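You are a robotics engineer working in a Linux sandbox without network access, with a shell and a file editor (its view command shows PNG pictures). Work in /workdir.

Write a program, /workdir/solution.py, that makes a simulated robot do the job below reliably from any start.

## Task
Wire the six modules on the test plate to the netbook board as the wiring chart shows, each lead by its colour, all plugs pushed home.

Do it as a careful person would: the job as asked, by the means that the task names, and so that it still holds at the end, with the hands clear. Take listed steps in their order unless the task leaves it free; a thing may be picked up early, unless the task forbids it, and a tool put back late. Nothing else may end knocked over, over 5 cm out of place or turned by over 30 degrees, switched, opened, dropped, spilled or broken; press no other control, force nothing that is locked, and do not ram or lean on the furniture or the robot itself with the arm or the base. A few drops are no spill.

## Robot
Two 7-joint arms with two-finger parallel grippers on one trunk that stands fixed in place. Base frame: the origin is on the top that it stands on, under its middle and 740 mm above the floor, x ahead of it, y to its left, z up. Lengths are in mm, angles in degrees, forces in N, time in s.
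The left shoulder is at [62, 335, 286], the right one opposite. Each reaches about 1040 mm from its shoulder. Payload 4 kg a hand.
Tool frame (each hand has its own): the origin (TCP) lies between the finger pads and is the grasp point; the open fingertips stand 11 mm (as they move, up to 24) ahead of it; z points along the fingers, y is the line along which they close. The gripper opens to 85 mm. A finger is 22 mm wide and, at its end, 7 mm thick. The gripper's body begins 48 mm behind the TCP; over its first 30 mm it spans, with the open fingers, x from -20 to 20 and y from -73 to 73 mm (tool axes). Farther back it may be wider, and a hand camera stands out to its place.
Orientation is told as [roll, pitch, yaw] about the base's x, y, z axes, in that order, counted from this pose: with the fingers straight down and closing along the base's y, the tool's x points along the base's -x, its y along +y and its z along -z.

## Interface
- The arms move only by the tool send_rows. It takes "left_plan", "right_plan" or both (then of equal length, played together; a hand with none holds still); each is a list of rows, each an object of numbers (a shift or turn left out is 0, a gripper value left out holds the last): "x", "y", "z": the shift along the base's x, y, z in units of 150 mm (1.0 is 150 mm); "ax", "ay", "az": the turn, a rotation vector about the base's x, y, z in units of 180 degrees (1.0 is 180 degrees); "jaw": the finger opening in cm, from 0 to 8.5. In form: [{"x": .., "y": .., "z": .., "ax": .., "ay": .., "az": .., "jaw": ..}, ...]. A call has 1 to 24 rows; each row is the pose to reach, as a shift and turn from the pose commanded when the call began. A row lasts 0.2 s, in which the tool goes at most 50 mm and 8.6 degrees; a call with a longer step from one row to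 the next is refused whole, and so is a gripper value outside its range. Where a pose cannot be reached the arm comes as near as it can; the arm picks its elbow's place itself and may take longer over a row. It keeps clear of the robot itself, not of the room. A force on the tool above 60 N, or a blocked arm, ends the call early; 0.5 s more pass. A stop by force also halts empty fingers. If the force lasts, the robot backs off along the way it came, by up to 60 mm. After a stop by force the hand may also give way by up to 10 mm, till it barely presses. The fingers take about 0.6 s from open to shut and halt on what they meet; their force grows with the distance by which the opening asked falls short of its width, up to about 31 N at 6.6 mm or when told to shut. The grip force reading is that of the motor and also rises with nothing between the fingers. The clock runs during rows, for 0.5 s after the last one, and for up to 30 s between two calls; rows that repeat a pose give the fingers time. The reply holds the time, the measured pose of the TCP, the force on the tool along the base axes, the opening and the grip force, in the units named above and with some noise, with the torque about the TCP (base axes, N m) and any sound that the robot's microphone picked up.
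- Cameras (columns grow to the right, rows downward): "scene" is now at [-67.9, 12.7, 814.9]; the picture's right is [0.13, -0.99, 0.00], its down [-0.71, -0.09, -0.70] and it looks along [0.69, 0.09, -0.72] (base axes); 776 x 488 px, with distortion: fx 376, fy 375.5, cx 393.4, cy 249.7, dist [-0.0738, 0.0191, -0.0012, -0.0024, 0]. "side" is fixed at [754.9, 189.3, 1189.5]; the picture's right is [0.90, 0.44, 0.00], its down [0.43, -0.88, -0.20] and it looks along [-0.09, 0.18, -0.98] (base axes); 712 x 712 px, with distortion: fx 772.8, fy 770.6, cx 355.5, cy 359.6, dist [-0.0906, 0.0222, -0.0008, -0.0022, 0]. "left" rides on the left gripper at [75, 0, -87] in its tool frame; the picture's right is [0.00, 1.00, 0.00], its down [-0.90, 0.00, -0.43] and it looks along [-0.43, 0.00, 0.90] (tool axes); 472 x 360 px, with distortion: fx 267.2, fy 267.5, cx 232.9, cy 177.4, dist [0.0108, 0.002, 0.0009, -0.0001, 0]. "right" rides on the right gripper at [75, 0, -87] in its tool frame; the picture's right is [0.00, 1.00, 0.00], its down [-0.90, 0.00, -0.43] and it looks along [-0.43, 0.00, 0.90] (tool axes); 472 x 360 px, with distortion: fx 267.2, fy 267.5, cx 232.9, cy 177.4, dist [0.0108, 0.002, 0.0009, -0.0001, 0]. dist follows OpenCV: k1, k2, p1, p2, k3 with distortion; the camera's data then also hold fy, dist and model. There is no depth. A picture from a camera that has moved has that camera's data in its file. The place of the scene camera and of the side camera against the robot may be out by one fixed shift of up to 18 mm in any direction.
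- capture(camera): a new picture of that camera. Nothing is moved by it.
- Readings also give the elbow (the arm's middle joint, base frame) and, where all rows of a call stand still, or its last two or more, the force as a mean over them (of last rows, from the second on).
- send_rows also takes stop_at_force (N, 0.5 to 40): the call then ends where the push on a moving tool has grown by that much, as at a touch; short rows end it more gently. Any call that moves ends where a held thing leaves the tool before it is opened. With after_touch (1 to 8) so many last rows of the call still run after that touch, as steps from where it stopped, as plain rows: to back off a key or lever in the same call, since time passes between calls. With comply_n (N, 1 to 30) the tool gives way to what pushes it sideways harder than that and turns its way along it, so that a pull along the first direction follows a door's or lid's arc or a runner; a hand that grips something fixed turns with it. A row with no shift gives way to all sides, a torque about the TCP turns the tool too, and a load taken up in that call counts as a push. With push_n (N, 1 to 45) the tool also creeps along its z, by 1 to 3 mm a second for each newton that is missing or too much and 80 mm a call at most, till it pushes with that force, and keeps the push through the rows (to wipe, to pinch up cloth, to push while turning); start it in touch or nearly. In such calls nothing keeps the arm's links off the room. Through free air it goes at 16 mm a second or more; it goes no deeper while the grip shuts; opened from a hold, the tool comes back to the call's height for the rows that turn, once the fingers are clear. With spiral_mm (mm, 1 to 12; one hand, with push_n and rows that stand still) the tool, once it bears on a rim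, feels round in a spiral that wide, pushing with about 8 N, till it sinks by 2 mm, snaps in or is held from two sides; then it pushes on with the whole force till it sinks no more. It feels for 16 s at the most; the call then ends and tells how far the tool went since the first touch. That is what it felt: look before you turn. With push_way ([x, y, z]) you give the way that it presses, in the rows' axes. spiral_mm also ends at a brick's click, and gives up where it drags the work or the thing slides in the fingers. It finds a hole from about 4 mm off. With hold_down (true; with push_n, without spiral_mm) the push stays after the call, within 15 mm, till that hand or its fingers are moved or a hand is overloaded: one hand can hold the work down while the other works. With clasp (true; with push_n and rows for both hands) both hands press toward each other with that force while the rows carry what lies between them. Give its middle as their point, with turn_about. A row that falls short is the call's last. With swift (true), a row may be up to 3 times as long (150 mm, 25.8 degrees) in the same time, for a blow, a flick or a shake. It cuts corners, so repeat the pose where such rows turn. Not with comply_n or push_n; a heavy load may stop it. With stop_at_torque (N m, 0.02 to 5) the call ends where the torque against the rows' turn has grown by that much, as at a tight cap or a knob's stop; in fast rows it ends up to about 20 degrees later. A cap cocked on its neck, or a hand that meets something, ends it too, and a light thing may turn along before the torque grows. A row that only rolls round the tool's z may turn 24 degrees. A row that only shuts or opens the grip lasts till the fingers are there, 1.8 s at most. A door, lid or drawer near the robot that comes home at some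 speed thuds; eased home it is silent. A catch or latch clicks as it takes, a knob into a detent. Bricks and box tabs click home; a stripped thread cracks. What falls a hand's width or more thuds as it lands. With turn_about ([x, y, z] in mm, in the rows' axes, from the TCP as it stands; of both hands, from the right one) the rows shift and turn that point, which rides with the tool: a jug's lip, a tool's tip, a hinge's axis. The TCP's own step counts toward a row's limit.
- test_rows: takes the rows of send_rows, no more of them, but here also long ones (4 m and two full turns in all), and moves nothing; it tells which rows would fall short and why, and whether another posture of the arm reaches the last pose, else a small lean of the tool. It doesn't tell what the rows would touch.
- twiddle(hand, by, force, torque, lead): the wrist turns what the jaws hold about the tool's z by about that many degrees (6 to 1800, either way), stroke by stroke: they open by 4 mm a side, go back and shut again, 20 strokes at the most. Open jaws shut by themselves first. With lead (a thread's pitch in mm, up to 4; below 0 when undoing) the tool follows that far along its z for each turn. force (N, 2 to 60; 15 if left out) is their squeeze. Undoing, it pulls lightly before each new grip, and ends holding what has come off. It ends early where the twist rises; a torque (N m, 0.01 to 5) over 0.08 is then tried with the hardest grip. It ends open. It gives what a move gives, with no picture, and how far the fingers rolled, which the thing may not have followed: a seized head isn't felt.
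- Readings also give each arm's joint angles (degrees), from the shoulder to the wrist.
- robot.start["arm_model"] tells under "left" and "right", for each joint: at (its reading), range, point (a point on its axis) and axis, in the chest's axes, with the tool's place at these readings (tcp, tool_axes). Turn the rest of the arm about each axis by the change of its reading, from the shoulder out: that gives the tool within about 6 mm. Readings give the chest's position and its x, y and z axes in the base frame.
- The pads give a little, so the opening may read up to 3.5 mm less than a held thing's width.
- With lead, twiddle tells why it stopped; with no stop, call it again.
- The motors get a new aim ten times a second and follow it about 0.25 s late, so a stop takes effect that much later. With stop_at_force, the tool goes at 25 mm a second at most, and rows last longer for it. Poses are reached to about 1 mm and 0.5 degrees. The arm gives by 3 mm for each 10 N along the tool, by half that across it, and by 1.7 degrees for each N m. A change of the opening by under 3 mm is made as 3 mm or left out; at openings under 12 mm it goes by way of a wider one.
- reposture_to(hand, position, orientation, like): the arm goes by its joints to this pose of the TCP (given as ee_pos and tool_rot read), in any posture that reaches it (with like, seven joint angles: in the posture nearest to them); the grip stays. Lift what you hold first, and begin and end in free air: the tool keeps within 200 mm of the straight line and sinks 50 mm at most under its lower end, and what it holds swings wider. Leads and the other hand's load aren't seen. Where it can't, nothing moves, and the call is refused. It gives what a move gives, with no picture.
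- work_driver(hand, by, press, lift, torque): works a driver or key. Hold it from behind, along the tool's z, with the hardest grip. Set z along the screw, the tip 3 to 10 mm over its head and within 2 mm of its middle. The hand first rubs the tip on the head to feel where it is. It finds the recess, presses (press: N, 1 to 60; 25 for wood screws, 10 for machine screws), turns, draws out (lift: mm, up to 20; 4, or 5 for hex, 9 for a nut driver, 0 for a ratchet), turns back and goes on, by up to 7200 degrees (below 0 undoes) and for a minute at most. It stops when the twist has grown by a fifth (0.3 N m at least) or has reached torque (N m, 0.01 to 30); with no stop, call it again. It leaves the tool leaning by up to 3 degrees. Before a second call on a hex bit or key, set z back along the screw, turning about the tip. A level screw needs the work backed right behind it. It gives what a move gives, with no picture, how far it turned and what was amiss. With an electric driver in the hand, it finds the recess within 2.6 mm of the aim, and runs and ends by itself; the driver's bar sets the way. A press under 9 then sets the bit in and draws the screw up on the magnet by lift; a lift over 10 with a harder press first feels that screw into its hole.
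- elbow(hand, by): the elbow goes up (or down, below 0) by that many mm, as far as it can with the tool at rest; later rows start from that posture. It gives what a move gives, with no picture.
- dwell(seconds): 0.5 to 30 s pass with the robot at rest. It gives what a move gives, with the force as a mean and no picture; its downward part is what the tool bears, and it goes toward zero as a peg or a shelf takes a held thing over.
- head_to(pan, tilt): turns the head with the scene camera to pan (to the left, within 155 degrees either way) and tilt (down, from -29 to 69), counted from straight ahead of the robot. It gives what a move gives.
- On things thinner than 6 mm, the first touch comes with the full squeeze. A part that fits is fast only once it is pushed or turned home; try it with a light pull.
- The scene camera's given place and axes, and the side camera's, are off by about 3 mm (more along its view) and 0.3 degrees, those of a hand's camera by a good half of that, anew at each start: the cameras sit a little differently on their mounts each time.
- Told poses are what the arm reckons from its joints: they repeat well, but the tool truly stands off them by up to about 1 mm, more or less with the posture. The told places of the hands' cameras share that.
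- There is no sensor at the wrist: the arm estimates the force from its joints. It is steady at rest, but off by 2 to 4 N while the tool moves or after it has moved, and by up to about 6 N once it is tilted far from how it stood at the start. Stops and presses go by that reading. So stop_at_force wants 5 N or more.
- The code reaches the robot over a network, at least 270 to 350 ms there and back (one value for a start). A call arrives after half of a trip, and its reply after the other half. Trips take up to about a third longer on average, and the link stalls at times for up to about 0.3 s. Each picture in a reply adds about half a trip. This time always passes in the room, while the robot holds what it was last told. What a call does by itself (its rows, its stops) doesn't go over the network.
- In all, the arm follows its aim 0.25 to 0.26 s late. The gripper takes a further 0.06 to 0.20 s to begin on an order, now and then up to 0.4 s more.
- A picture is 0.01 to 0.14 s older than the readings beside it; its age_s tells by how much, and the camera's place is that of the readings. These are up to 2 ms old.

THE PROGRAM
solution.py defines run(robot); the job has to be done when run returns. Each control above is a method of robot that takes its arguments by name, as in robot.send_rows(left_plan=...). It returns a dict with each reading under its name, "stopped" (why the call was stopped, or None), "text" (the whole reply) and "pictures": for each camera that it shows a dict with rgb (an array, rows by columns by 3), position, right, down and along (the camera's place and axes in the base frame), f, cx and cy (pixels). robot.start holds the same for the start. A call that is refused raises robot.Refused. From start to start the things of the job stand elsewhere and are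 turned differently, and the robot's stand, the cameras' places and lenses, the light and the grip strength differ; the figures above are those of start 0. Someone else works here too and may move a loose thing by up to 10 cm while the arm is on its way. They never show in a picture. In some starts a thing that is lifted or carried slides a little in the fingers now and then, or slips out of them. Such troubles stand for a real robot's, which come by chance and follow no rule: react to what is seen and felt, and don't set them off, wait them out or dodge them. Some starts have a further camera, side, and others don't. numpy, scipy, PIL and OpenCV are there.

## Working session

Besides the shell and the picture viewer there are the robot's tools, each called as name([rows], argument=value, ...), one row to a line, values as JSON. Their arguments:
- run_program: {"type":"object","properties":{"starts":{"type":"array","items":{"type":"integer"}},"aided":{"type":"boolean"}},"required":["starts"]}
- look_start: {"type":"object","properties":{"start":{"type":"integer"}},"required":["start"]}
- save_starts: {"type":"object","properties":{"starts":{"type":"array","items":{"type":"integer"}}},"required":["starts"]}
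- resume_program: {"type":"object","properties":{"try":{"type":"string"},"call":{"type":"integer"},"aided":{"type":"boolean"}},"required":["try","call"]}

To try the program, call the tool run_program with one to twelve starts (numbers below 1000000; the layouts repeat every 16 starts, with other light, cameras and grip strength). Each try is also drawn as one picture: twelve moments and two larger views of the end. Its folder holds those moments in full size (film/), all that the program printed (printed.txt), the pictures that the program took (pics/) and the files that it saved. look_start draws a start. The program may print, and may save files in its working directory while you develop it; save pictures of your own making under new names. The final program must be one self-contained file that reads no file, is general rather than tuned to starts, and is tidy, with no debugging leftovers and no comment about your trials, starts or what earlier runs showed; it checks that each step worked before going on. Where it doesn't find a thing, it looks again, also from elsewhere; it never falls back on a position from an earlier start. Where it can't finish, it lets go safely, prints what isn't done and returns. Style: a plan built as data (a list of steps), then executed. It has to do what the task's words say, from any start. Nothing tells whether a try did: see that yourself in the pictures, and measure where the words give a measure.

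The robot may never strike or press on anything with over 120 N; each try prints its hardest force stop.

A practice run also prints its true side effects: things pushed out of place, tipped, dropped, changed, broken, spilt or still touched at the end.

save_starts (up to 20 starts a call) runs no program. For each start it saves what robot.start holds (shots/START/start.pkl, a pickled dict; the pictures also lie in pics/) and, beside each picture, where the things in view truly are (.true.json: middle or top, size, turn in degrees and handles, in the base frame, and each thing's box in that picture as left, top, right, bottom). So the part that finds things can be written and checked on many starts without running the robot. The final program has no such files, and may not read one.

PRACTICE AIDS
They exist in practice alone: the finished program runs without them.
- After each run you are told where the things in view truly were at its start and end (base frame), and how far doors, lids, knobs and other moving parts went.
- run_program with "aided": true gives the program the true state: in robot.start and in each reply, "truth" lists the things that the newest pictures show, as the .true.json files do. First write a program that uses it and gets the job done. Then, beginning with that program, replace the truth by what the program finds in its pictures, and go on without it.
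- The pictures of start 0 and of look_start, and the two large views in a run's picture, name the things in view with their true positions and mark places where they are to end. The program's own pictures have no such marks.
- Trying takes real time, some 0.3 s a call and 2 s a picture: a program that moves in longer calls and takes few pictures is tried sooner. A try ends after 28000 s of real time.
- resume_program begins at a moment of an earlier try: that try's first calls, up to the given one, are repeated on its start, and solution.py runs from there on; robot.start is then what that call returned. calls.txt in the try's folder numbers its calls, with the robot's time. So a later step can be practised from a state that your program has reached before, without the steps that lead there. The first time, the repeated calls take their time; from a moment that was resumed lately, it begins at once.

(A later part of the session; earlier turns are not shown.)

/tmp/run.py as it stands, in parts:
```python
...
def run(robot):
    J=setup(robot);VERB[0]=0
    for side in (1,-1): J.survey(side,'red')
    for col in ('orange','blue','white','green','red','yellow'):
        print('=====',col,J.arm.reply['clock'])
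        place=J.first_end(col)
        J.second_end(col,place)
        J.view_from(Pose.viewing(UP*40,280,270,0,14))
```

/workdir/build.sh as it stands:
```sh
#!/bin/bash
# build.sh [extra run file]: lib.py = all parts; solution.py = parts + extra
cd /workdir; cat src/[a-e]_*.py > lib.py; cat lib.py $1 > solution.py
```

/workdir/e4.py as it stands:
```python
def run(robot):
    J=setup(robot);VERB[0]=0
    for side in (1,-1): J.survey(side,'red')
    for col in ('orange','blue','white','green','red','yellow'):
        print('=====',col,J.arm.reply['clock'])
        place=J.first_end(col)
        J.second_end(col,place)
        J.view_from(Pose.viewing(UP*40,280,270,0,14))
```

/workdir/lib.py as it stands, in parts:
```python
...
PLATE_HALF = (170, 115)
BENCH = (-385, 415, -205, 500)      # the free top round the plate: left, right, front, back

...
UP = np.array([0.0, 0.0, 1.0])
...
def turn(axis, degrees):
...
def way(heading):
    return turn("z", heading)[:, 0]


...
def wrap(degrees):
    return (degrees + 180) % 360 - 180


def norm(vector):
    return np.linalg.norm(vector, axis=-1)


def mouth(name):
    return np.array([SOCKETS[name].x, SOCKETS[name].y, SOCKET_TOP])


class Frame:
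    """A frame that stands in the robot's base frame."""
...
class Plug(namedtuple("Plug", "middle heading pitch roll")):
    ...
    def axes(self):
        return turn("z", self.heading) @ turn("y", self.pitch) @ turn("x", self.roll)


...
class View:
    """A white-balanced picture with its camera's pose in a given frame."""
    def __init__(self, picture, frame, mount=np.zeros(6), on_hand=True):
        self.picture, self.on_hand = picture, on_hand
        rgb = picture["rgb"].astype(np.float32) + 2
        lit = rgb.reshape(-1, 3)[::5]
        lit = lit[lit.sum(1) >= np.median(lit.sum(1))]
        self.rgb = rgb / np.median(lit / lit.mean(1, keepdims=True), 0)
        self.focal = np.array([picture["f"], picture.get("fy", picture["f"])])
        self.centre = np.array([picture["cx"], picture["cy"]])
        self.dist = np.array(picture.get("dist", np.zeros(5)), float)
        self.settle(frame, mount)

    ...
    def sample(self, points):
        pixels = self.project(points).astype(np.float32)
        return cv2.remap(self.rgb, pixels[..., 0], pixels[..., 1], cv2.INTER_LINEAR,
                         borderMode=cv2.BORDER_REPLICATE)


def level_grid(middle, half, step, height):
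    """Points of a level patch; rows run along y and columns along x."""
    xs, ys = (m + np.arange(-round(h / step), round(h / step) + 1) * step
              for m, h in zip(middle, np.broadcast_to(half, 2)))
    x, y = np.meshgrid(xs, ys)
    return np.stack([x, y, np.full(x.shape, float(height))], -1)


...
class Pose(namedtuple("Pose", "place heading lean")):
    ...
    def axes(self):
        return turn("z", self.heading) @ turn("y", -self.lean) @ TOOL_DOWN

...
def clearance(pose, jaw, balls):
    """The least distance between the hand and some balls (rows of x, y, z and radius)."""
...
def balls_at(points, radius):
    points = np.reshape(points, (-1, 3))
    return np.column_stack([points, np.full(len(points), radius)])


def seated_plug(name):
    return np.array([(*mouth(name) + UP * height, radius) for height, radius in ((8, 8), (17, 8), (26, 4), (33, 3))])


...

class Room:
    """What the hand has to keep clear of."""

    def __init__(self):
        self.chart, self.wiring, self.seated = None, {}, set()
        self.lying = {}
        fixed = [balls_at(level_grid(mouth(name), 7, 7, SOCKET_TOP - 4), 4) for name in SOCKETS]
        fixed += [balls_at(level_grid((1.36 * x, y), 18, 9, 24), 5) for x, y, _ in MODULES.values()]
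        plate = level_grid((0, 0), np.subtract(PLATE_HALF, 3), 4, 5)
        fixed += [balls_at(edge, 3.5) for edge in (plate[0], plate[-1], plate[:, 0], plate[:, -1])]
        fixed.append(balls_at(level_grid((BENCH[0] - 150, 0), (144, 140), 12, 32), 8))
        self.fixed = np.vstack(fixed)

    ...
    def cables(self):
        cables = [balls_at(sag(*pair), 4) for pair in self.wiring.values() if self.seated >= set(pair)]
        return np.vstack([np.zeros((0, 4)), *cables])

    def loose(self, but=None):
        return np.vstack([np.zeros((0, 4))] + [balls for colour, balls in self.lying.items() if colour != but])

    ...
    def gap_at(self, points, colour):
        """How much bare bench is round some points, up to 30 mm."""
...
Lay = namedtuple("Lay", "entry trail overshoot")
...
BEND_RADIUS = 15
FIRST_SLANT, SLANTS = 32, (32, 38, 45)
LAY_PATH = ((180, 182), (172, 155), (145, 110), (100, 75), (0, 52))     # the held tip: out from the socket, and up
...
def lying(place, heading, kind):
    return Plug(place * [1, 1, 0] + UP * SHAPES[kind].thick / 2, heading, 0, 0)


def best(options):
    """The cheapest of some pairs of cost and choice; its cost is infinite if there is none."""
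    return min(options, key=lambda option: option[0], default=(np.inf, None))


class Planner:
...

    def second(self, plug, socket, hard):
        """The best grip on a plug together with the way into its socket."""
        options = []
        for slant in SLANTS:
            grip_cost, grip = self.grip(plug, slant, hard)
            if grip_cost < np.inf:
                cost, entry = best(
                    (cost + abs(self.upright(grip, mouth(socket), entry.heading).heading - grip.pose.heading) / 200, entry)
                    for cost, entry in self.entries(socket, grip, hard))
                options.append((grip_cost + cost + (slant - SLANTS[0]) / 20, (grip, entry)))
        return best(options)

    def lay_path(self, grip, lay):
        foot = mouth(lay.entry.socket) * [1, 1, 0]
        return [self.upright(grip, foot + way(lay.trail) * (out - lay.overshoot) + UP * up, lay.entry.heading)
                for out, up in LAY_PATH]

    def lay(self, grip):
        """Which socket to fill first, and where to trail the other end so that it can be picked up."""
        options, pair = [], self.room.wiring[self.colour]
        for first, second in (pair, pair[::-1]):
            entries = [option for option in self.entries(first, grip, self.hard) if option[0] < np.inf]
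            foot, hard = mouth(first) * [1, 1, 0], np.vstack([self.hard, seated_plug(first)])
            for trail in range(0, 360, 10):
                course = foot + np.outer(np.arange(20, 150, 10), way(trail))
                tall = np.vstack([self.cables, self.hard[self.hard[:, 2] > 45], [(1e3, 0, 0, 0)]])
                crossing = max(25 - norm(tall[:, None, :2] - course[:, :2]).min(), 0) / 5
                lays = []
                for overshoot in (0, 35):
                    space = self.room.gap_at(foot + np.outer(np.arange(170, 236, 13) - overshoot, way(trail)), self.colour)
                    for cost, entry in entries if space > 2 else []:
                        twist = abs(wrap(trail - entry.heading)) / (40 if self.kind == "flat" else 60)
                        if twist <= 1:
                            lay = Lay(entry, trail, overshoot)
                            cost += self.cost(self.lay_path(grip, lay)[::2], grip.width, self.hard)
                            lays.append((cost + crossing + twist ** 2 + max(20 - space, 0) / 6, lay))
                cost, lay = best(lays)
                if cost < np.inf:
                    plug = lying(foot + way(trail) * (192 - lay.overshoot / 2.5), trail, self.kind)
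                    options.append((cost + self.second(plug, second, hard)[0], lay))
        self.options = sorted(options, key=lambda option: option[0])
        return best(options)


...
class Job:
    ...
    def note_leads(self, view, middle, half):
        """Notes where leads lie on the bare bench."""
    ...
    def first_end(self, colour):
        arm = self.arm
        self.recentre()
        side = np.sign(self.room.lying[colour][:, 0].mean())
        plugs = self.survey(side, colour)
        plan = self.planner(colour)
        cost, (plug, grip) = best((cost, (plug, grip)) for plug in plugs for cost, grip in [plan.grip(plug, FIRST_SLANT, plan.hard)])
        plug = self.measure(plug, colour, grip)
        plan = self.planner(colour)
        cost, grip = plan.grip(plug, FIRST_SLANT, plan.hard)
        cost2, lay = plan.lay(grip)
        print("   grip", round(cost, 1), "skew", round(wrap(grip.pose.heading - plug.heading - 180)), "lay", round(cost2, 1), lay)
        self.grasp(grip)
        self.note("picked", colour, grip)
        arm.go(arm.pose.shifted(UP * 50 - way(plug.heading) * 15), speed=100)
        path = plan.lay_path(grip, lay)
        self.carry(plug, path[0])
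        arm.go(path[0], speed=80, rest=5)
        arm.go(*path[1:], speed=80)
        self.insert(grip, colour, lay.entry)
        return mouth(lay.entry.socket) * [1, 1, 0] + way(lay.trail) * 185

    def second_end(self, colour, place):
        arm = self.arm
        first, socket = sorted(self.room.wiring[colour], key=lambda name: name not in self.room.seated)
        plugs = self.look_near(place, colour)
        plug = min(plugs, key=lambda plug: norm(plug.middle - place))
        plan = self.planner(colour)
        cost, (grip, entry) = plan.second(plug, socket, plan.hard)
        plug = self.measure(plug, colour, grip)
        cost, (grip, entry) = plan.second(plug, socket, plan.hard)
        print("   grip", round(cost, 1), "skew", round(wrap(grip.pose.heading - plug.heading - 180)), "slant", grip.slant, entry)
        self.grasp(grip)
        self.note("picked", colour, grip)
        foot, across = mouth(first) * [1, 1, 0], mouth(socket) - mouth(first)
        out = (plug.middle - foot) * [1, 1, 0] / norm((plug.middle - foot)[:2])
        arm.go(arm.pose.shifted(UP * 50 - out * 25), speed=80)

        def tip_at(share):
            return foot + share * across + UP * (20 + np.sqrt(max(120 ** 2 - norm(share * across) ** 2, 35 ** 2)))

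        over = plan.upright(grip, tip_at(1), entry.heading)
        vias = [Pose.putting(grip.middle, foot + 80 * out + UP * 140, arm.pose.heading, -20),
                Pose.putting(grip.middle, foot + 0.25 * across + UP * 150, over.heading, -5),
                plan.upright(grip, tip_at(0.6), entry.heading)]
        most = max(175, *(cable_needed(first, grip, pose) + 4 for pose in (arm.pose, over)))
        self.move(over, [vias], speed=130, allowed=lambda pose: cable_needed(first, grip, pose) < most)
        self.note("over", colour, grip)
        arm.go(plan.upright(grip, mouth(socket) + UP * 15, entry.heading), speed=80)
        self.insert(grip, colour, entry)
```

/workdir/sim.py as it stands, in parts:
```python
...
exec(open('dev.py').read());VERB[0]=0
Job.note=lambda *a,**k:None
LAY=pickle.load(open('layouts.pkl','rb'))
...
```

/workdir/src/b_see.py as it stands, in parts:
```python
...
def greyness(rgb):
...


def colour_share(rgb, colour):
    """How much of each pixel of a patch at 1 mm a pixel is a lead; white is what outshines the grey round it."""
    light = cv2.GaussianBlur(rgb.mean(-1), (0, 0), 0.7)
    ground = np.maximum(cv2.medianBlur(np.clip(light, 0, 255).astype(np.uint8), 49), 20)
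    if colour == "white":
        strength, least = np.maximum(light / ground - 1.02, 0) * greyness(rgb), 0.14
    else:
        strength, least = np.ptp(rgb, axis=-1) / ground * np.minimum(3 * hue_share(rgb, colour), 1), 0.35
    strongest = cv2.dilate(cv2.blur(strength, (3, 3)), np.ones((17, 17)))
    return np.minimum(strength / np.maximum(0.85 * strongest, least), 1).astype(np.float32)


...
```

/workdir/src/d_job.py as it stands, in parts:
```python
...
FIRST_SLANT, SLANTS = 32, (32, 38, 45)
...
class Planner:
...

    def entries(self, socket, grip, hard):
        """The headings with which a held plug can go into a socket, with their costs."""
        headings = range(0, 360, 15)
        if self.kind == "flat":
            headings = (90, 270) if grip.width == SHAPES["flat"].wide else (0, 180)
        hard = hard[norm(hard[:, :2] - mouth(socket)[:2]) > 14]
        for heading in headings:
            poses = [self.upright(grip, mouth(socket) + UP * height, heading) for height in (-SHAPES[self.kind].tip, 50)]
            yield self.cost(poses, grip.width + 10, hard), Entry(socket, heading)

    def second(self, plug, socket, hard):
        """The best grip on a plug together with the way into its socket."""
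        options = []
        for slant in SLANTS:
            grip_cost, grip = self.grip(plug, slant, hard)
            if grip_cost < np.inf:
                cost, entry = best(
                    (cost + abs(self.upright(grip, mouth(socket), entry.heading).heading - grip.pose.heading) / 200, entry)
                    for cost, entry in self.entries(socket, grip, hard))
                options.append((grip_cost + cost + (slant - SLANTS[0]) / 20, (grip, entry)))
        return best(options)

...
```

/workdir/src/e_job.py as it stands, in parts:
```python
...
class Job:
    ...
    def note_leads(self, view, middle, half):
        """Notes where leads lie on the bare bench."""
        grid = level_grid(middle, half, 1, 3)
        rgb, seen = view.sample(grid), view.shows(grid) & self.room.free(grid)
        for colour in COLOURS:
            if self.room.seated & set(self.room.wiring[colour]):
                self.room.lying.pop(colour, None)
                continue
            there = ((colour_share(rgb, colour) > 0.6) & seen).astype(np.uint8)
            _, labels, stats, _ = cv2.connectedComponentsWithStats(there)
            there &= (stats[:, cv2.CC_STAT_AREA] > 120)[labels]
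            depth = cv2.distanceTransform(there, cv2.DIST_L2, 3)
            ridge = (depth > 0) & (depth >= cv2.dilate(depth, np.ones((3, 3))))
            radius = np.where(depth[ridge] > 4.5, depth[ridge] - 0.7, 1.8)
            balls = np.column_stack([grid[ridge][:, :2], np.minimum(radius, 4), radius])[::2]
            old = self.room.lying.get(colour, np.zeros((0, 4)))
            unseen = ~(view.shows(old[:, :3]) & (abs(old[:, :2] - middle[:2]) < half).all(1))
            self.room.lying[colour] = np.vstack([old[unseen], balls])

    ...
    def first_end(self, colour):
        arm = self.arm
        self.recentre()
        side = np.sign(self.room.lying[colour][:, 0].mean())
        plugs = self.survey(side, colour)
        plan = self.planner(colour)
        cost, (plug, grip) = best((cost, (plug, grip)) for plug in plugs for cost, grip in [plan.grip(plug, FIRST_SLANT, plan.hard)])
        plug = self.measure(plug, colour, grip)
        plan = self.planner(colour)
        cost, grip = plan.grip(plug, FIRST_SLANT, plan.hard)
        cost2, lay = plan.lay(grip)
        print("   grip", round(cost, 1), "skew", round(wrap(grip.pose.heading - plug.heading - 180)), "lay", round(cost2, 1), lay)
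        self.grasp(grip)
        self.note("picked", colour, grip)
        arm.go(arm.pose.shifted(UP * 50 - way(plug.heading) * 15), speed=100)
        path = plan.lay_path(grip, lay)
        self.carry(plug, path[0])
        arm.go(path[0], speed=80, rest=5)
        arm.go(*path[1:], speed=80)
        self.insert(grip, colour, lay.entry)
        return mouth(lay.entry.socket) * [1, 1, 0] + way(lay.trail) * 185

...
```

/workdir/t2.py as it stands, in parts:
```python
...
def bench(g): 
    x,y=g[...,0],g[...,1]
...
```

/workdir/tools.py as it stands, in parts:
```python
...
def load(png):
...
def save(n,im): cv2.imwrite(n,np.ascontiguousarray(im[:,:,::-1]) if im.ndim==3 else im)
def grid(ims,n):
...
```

View /workdir/v/a.png

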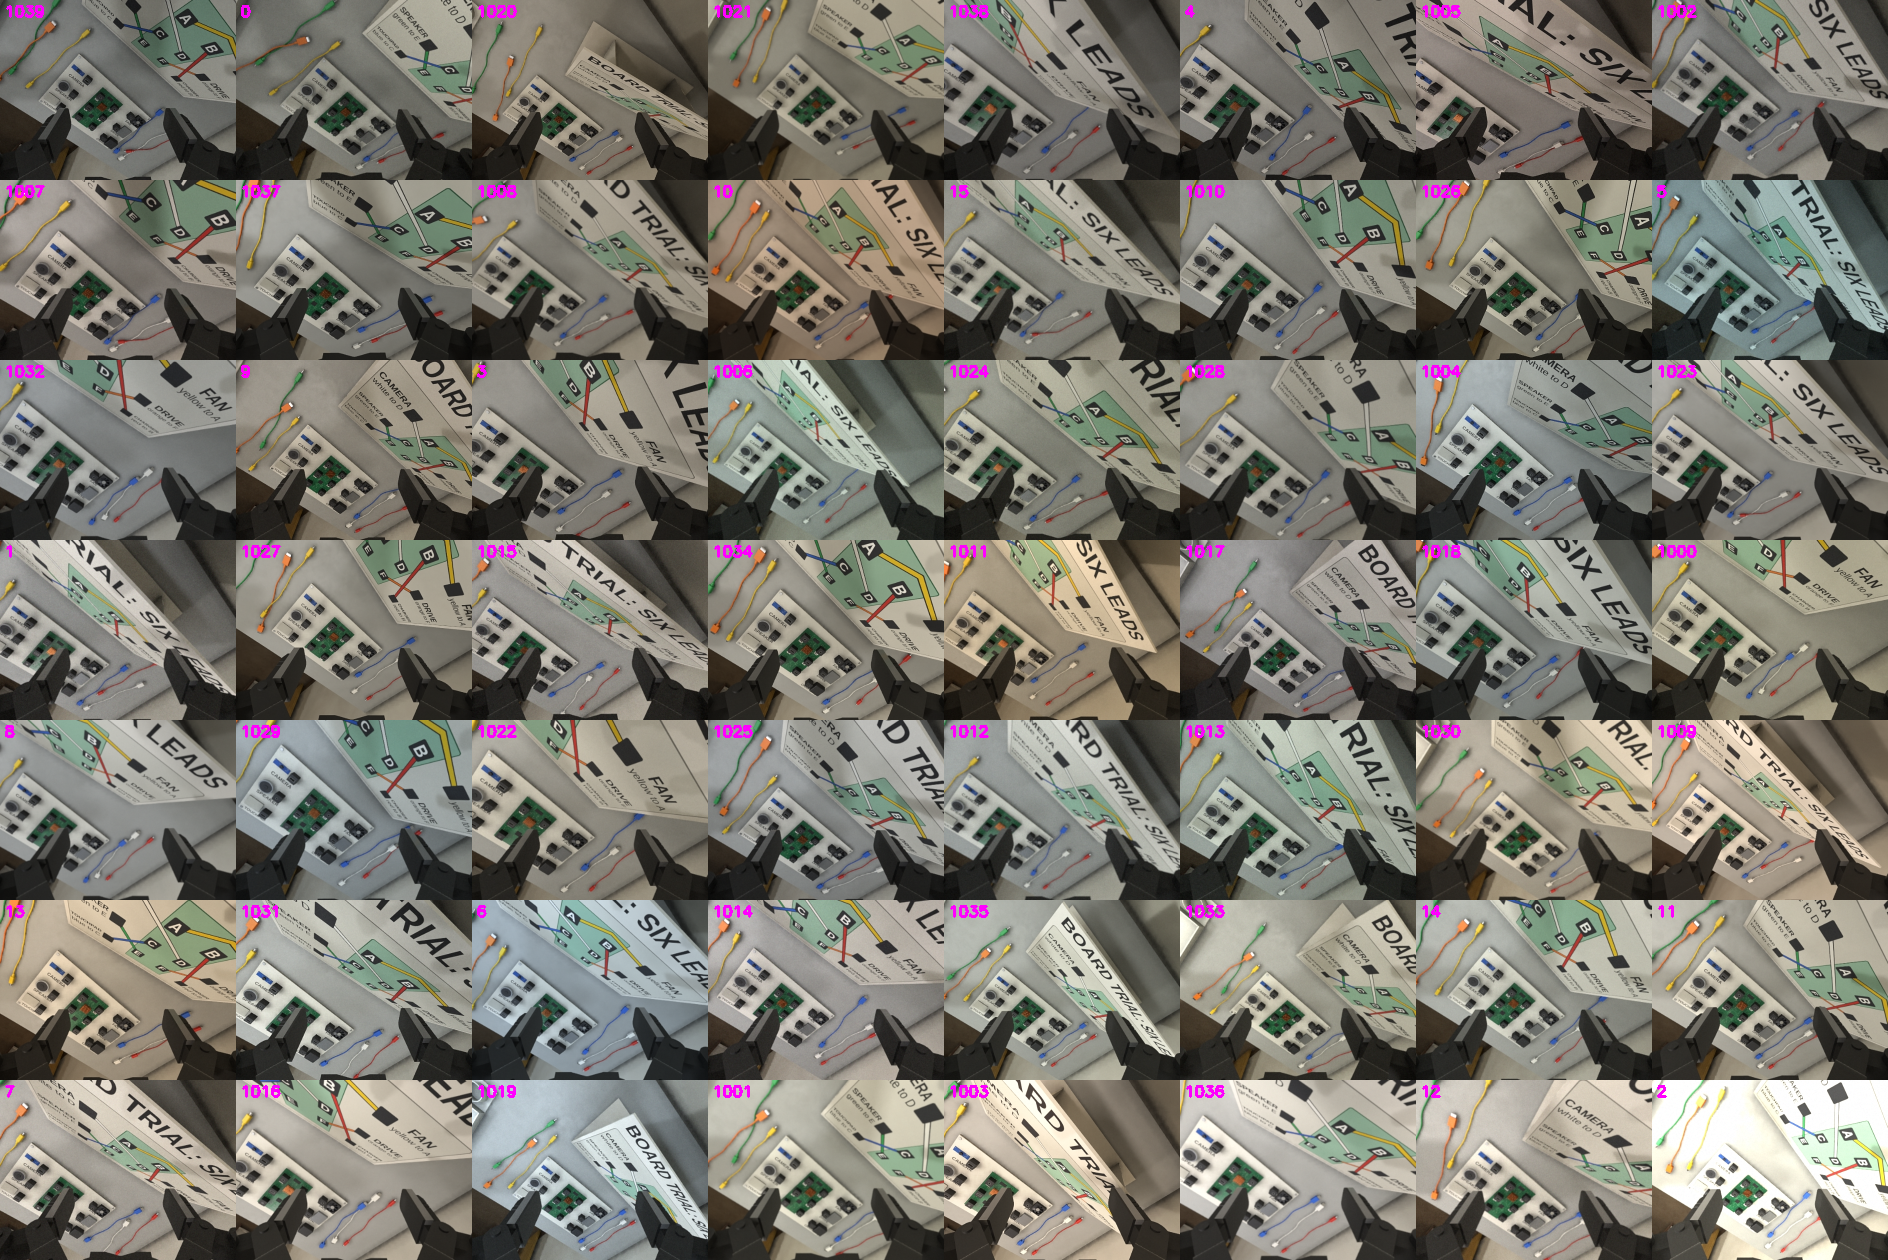

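```bash
cd /workdir
python3 - <<'EOF'
s=open('src/b_see.py').read()
s=s.replace('''        lit = rgb.reshape(-1, 3)[::5]
        lit = lit[lit.sum(1) >= np.median(lit.sum(1))]
        self.rgb = rgb / np.median(lit / lit.mean(1, keepdims=True), 0)
''','''        burnt = np.clip((rgb - 247) / 7, 0, 1)
        lit = rgb[burnt.max(-1) == 0][::5]
        lit = lit[lit.sum(1) >= np.median(lit.sum(1))]
        rgb /= np.median(lit / lit.mean(1, keepdims=True), 0)
        rgb += burnt * (rgb.max(-1, keepdims=True) - rgb)
        rgb[..., 0] += 0.25 * burnt[..., 0] * (rgb[..., 0] - rgb[..., 2])       # burnt-out orange would pass for yellow
        self.rgb = rgb
''')
open('src/b_see.py','w').write(s)

s=open('src/c_arm.py').read()
s=s.replace('''class Room:''','''def trailing(socket, place):
    """The rough course of a cable from a seated plug to one that lies on the bench."""
    share = np.linspace(0.03, 0.6, 14)[:, None]
    height = np.interp(share, (0, 0.05, 0.13, 0.23, 0.4, 0.6), (65, 82, 85, 68, 36, 14))
    return (mouth(socket) * (1 - share) + place * share) * [1, 1, 0] + UP * height


class Room:''')
s=s.replace('''        self.lying = {}
''','''        self.lying, self.trail = {}, np.zeros((0, 3))
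''')
s=s.replace("return np.vstack([np.zeros((0, 4)), *cables])","return np.vstack([balls_at(self.trail, 4), *cables])")
open('src/c_arm.py','w').write(s)
s=open('src/a_base.py').read()
s=s.replace("BENCH = (-385, 415, -205, 500)","BENCH = (-385, 415, -203, 500)")
open('src/a_base.py','w').write(s)

s=open('src/d_job.py').read()
s=s.replace("FIRST_SLANT, SLANTS = 32, (32, 38, 45)","FIRST_SLANT, SLANTS = 32, (38, 44, 50)\nTRAIL_LENGTH = 195                                              # how far from its socket a trailed plug comes to lie")
s=s.replace('''    def second(self, plug, socket, hard):
        """The best grip on a plug together with the way into its socket."""
        options = []
        for slant in SLANTS:
            grip_cost, grip = self.grip(plug, slant, hard)
            if grip_cost < np.inf:
''','''    def second(self, plug, first, socket):
        """The best grip on a plug that trails from a first socket, together with the way into its own."""
        options, hard = [], np.vstack([self.hard, seated_plug(first)])
        for slant in SLANTS:
            grip_cost, grip = self.grip(plug, slant, hard)
            if grip_cost < np.inf:
                grip_cost += max(8 - clearance(grip.pose, grip.jaw, balls_at(trailing(first, plug.middle), 2)), 0) / 6
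''')
i=s.index('    def lay(self, grip):')
s=s[:i]+'''    def lay(self, grip):
        """Which socket to fill first, and where to trail the other end so that it can be picked up."""
        options, pair = [], self.room.wiring[self.colour]
        tall = np.vstack([self.cables, self.hard[self.hard[:, 2] > 45], [(1e3, 0, 0, 0)]])
        for first, second in (pair, pair[::-1]):
            entries = [option for option in self.entries(first, grip, self.hard) if option[0] < np.inf]
            foot = mouth(first) * [1, 1, 0]
            for trail in range(0, 360, 5):
                course = foot + np.outer(np.arange(20, 150, 10), way(trail))
                crossing = max(25 - norm(tall[:, None, :2] - course[:, :2]).min(), 0) / 8
                space = self.room.gap_at(foot + np.outer(TRAIL_LENGTH + np.arange(-26, 27, 13), way(trail)), self.colour)
                lays = []
                for (cost, entry), overshoot in product(entries if space > 2 else [], (30, 0)):
                    twist = abs(wrap(trail - entry.heading)) / (40 if self.kind == "flat" else 60)
                    if twist <= 1:
                        lay = Lay(entry, trail, overshoot)
                        cost += self.cost(self.lay_path(grip, lay)[::2], grip.width, self.hard)
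                        lays.append((cost + crossing + twist ** 2 / 2 + max(22 - space, 0) / 4 + (overshoot == 0), lay))
                cost, lay = best(lays)
                if cost < np.inf:
                    options.append((cost, (lay, lying(foot + way(trail) * TRAIL_LENGTH, trail, self.kind), first, second)))
        self.options = sorted(((cost + self.second(*rest)[0], lay) for cost, (lay, *rest) in options), key=lambda o: o[0])
        return best(self.options)
'''
open('src/d_job.py','w').write(s)

s=open('src/e_job.py').read()
s=s.replace("plan.second(plug, socket, plan.hard)","plan.second(plug, first, socket)")
s=s.replace('''        return mouth(lay.entry.socket) * [1, 1, 0] + way(lay.trail) * 185
''','''        place = mouth(lay.entry.socket) * [1, 1, 0] + way(lay.trail) * TRAIL_LENGTH
        self.room.trail = trailing(lay.entry.socket, place)
        return place
''')
s=s.replace('''        plug = min(plugs, key=lambda plug: norm(plug.middle - place))
''','''        plug = min(plugs, key=lambda plug: norm(plug.middle - place))
        self.room.trail = trailing(first, plug.middle)
        print("   laid r", norm((plug.middle - mouth(first))[:2]).round(), "off", (plug.middle - place).round())
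''')
s=s.replace('''        foot, across = mouth(first)''','''        self.room.trail = np.zeros((0, 3))
        foot, across = mouth(first)''')
open('src/e_job.py','w').write(s)
EOF
./build.sh /dev/null
cat > ly.py <<'EOF'
# ly.py RUN ids : lying maps from survey pictures
import sys,glob,tools
from lib import *
run=glob.glob(f'runs/{sys.argv[1]}*')[0];F=Frame((624.49,394.13,-.2),turn('z',45.06));ims=[]
for a in sys.argv[2:]:
    J=Job.__new__(Job);J.room=Room();J.room.chart=np.array([0,300,0]);J.room.wiring={'red': ('CHARGER', 'B'), 'orange': ('DRIVE', 'F'), 'yellow': ('FAN', 'A'), 'green': ('SPEAKER', 'E'), 'blue': ('TOUCHPAD', 'C'), 'white': ('CAMERA','D')}
    v=View(tools.load(f'{run}/pics/{int(a):03d}_left.png'),F);ax=v.axes[:,2];mid=(v.place-ax*v.place[2]/ax[2])
    J.note_leads(v,mid,250);g=level_grid(mid,250,1,3);im=np.clip(v.sample(g)*.7,0,255).astype(np.uint8)
    C={'red':(255,0,0),'orange':(255,128,0),'yellow':(255,255,0),'green':(0,255,0),'blue':(0,0,255),'white':(255,0,255)}
    for c,b in J.room.lying.items():
        for x,y,z,r in b: cv2.circle(im,(int(x-g[0,0,0]),int(y-g[0,0,1])),int(r),C[c],1)
    ims.append(im[::-1])
tools.save('v/a.png',tools.grid(ims,3))
EOF
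ls runs/020_start1/pics | grep left.png | tr '\n' ' '; python3 ly.py 018 38 42 52 55 99 109; cp v/a.png v/c.png; python3 ly.py 020_start2 39 42 55;python3 -c "
import cv2,numpy as np
cv2.imwrite('v/a.png',np.vstack([cv2.imread('v/c.png'),cv2.imread('v/a.png')]))"
```

```text
000_left.png 004_left.png 006_left.png 013_left.png 016_left.png 023_left.png 027_left.png 030_left.png 034_left.png 037_left.png 041_left.png 047_left.png 051_left.png 054_left.png 065_left.png 075_left.png 096_left.png 106_left.png 109_left.png 
```

View /workdir/v/a.png

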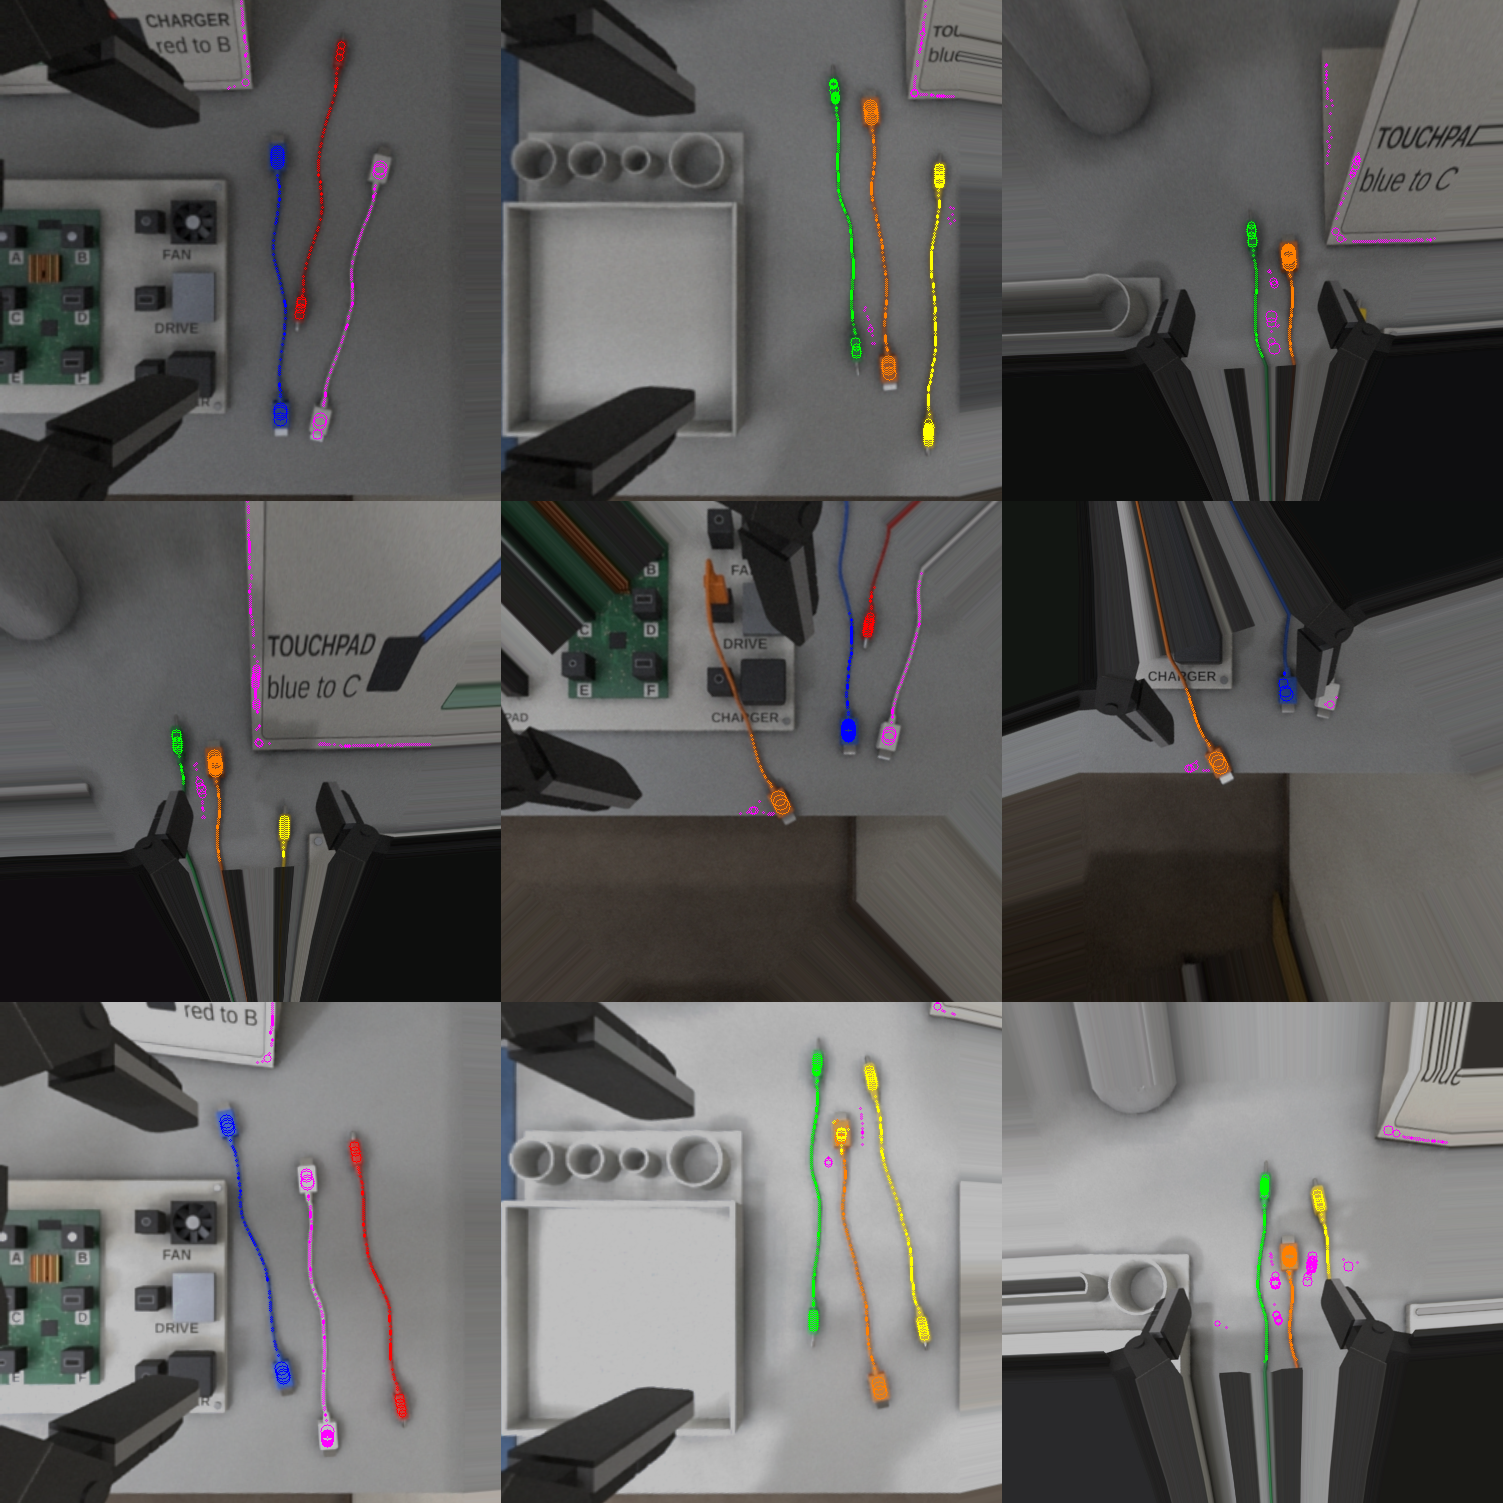

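```bash
cd /workdir && python3 - <<'EOF'
s=open('src/b_see.py').read()
s=s.replace('def colour_share(rgb, colour):','def colour_share(rgb, colour, faintest=0.14):')
s=s.replace("* greyness(rgb), 0.14","* greyness(rgb), faintest")
s=s.replace("0.25 * burnt[..., 0]","0.3 * burnt[..., 0]")
open('src/b_see.py','w').write(s)
s=open('src/e_job.py').read()
s=s.replace("colour_share(rgb, colour) > 0.6","colour_share(rgb, colour, 0.3) > 0.6")
open('src/e_job.py','w').write(s)
EOF
./build.sh /dev/null;python3 ly.py 018 38 42 52; cp v/a.png v/c.png; python3 ly.py 020_start2 39 42 55;python3 -c "
import cv2,numpy as np
cv2.imwrite('v/a.png',np.vstack([cv2.imread('v/c.png'),cv2.imread('v/a.png')]))"
sed -i 's/Job.note=lambda/Job.note=lambda/' sim.py; export OMP_NUM_THREADS=1; (timeout 550 python3 sim.py 2 0 1 2 & timeout 550 python3 sim.py 2 8 9 10; wait) 2>&1 | cut -c1-330; grep -h "lay\|slant" /tmp/sim{0,1,8}.txt
```

```text
0 ok 421s cpu 50 
8 ok 423s cpu 60 
1 ok 430s cpu 49 
9 ok 444s cpu 54 
10 FAIL TypeError('cannot unpack non-iterable NoneType object') second_end:1240 < one:31 < <module>:38 chart [ 33. 186.   2.] == white   laid r 183.0 off [  4. -12.   4.]
2 FAIL Trouble('no clear way') move:1026 < travel:1034 < grasp:14 < first_end:1220 chart [-21. 235.   9.] == yellow   grip inf skew 0 lay 0.7 Lay(entry=Entry(socket='FAN', heading=300), trail=320, overshoot=30)
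   grip 0.0 skew 0 lay 2.4 Lay(entry=Entry(socket='DRIVE', heading=270), trail=235, overshoot=30)
   grip 2.4 skew 0 slant 44 Entry(socket='F', heading=270)
   grip 1.0 skew 0 lay 2.1 Lay(entry=Entry(socket='C', heading=90), trail=75, overshoot=30)
   grip 1.2 skew 0 slant 44 Entry(socket='TOUCHPAD', heading=270)
   grip 2.0 skew 20 lay 3.2 Lay(entry=Entry(socket='CAMERA', heading=90), trail=110, overshoot=30)
   grip 0.4 skew 0 slant 38 Entry(socket='D', heading=270)
   grip 0.0 skew 0 lay 2.8 Lay(entry=Entry(socket='E', heading=210), trail=210, overshoot=30)
   grip 0.8 skew 0 slant 50 Entry(socket='SPEAKER', heading=0)
   grip 2.0 skew 20 lay 1.3 Lay(entry=Entry(socket='CHARGER', heading=30), trail=35, overshoot=30)
   grip 0.4 skew 0 slant 44 Entry(socket='B', heading=225)
   grip 1.7 skew 0 lay 0.7 Lay(entry=Entry(socket='FAN', heading=300), trail=320, overshoot=30)
   grip 0.9 skew 0 slant 50 Entry(socket='A', heading=240)
   grip 0.0 skew 0 lay 2.4 Lay(entry=Entry(socket='DRIVE', heading=270), trail=235, overshoot=30)
   grip 2.3 skew 0 slant 38 Entry(socket='F', heading=270)
   grip 1.0 skew 0 lay 2.3 Lay(entry=Entry(socket='C', heading=90), trail=65, overshoot=30)
   grip 1.1 skew 0 slant 38 Entry(socket='TOUCHPAD', heading=270)
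   grip 3.3 skew 20 lay 3.6 Lay(entry=Entry(socket='CAMERA', heading=90), trail=125, overshoot=30)
   grip 0.1 skew 0 slant 38 Entry(socket='D', heading=270)
   grip 0.0 skew 0 lay 2.5 Lay(entry=Entry(socket='SPEAKER', heading=225), trail=215, overshoot=30)
   grip 1.3 skew 0 slant 44 Entry(socket='E', heading=60)
   grip 0.5 skew 10 lay 1.3 Lay(entry=Entry(socket='CHARGER', heading=30), trail=45, overshoot=30)
   grip 0.7 skew 0 slant 50 Entry(socket='B', heading=225)
   grip 5.7 skew 30 lay 0.7 Lay(entry=Entry(socket='FAN', heading=300), trail=320, overshoot=30)
   grip 0.8 skew 0 slant 44 Entry(socket='A', heading=240)
   grip 0.0 skew 0 lay 2.4 Lay(entry=Entry(socket='DRIVE', heading=270), trail=235, overshoot=30)
   grip 2.3 skew 0 slant 44 Entry(socket='F', heading=270)
   grip 0.0 skew 0 lay 2.3 Lay(entry=Entry(socket='C', heading=90), trail=65, overshoot=30)
   grip 0.9 skew 0 slant 38 Entry(socket='TOUCHPAD', heading=270)
   grip 0.0 skew 0 lay 3.4 Lay(entry=Entry(socket='CAMERA', heading=90), trail=60, overshoot=30)
   grip 0.2 skew 0 slant 38 Entry(socket='D', heading=270)
   grip 0.5 skew 10 lay 2.5 Lay(entry=Entry(socket='SPEAKER', heading=225), trail=210, overshoot=30)
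   grip 1.8 skew 0 slant 50 Entry(socket='E', heading=60)
   grip 0.5 skew 10 lay 1.3 Lay(entry=Entry(socket='CHARGER', heading=30), trail=45, overshoot=30)
   grip 0.4 skew 0 slant 44 Entry(socket='B', heading=225)
   grip 4.2 skew -20 lay 0.7 Lay(entry=Entry(socket='FAN', heading=300), trail=320, overshoot=30)
   grip 0.8 skew 0 slant 44 Entry(socket='A', heading=240)
```

View /workdir/v/a.png

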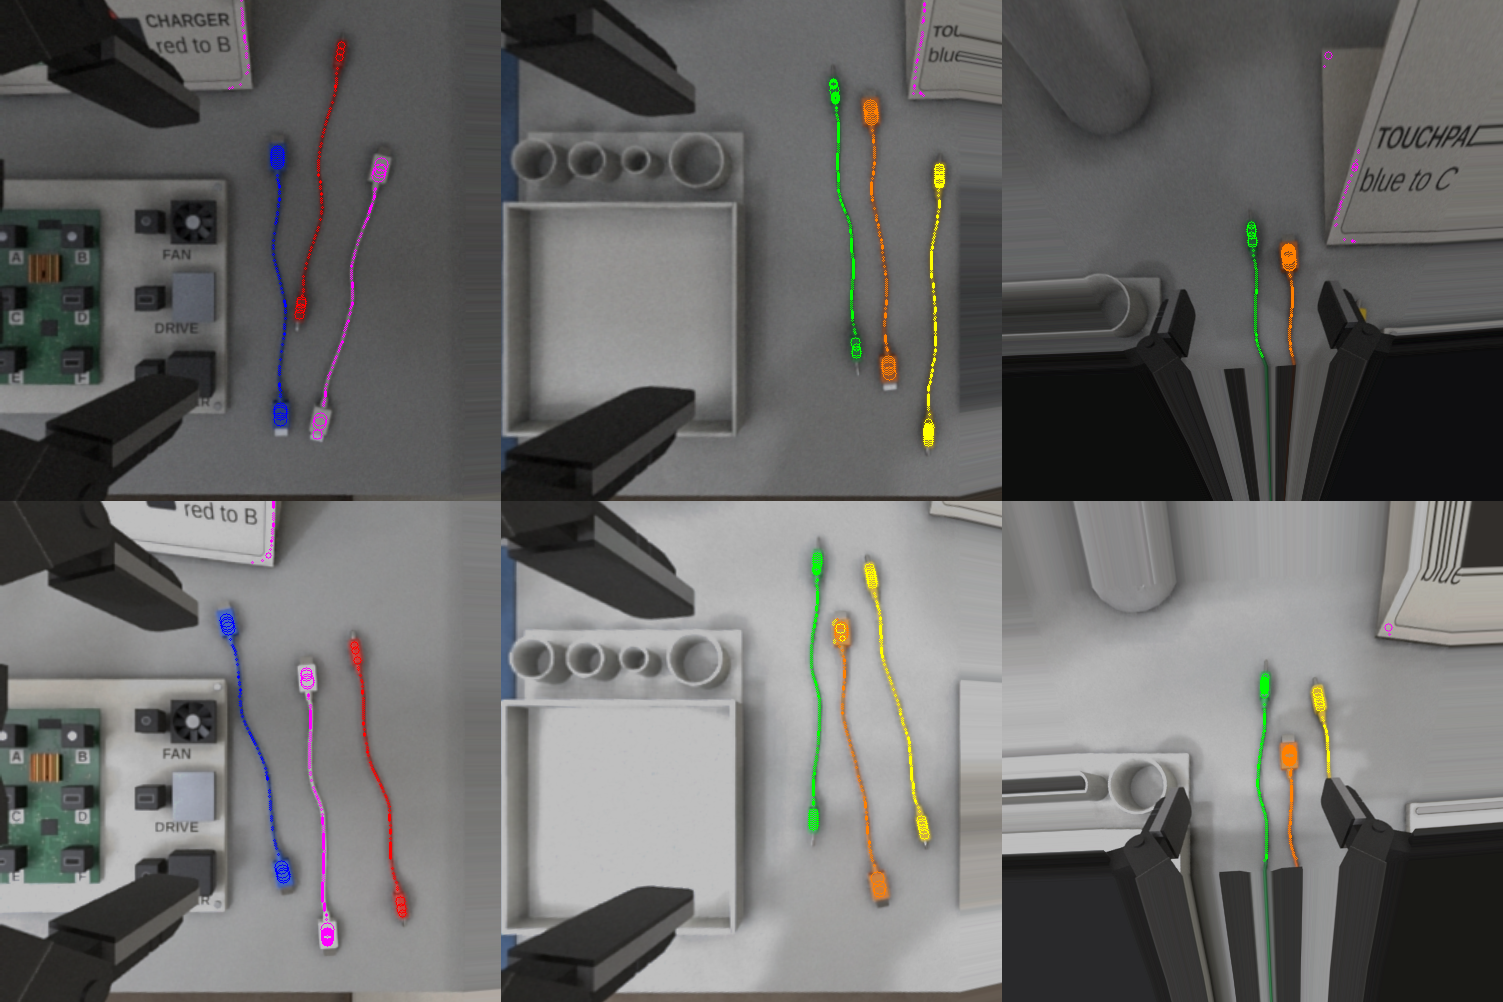

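```bash
cd /workdir && python3 - <<'EOF'
s=open('src/d_job.py').read()
s=s.replace("FIRST_SLANT, SLANTS = 32, (38, 44, 50)","SLANTS = (32, 38, 44, 50)")
s=s.replace('''    def entries(self''','''    def first(self, plug):
        """The best grip on a plug of a lead that lies loose."""
        return best((cost + (slant - SLANTS[0]) / 10, grip) for slant in SLANTS for cost, grip in [self.grip(plug, slant, self.hard)])

    def entries(self''')
s=s.replace('''        for slant in SLANTS:
            grip_cost''','''        for slant in SLANTS[1:]:
            grip_cost''')
s=s.replace("(slant - SLANTS[0]) / 20, (grip, entry)","(slant - SLANTS[1]) / 20, (grip, entry)")
open('src/d_job.py','w').write(s)
s=open('src/e_job.py').read()
s=s.replace("plan.grip(plug, FIRST_SLANT, plan.hard)","plan.first(plug)")
s=s.replace('''"lay", round(cost2, 1)''','''"slant", grip.slant, "lay", round(cost2, 1)''')
open('src/e_job.py','w').write(s)
EOF
sed -i 's/J=setup(robot);VERB\[0\]=0/VERB[0]=0;J=setup(robot)/' e4.py; cat dev.py e4.py > /tmp/run.py; ./build.sh /tmp/run.py
```

```text
(no output)
```

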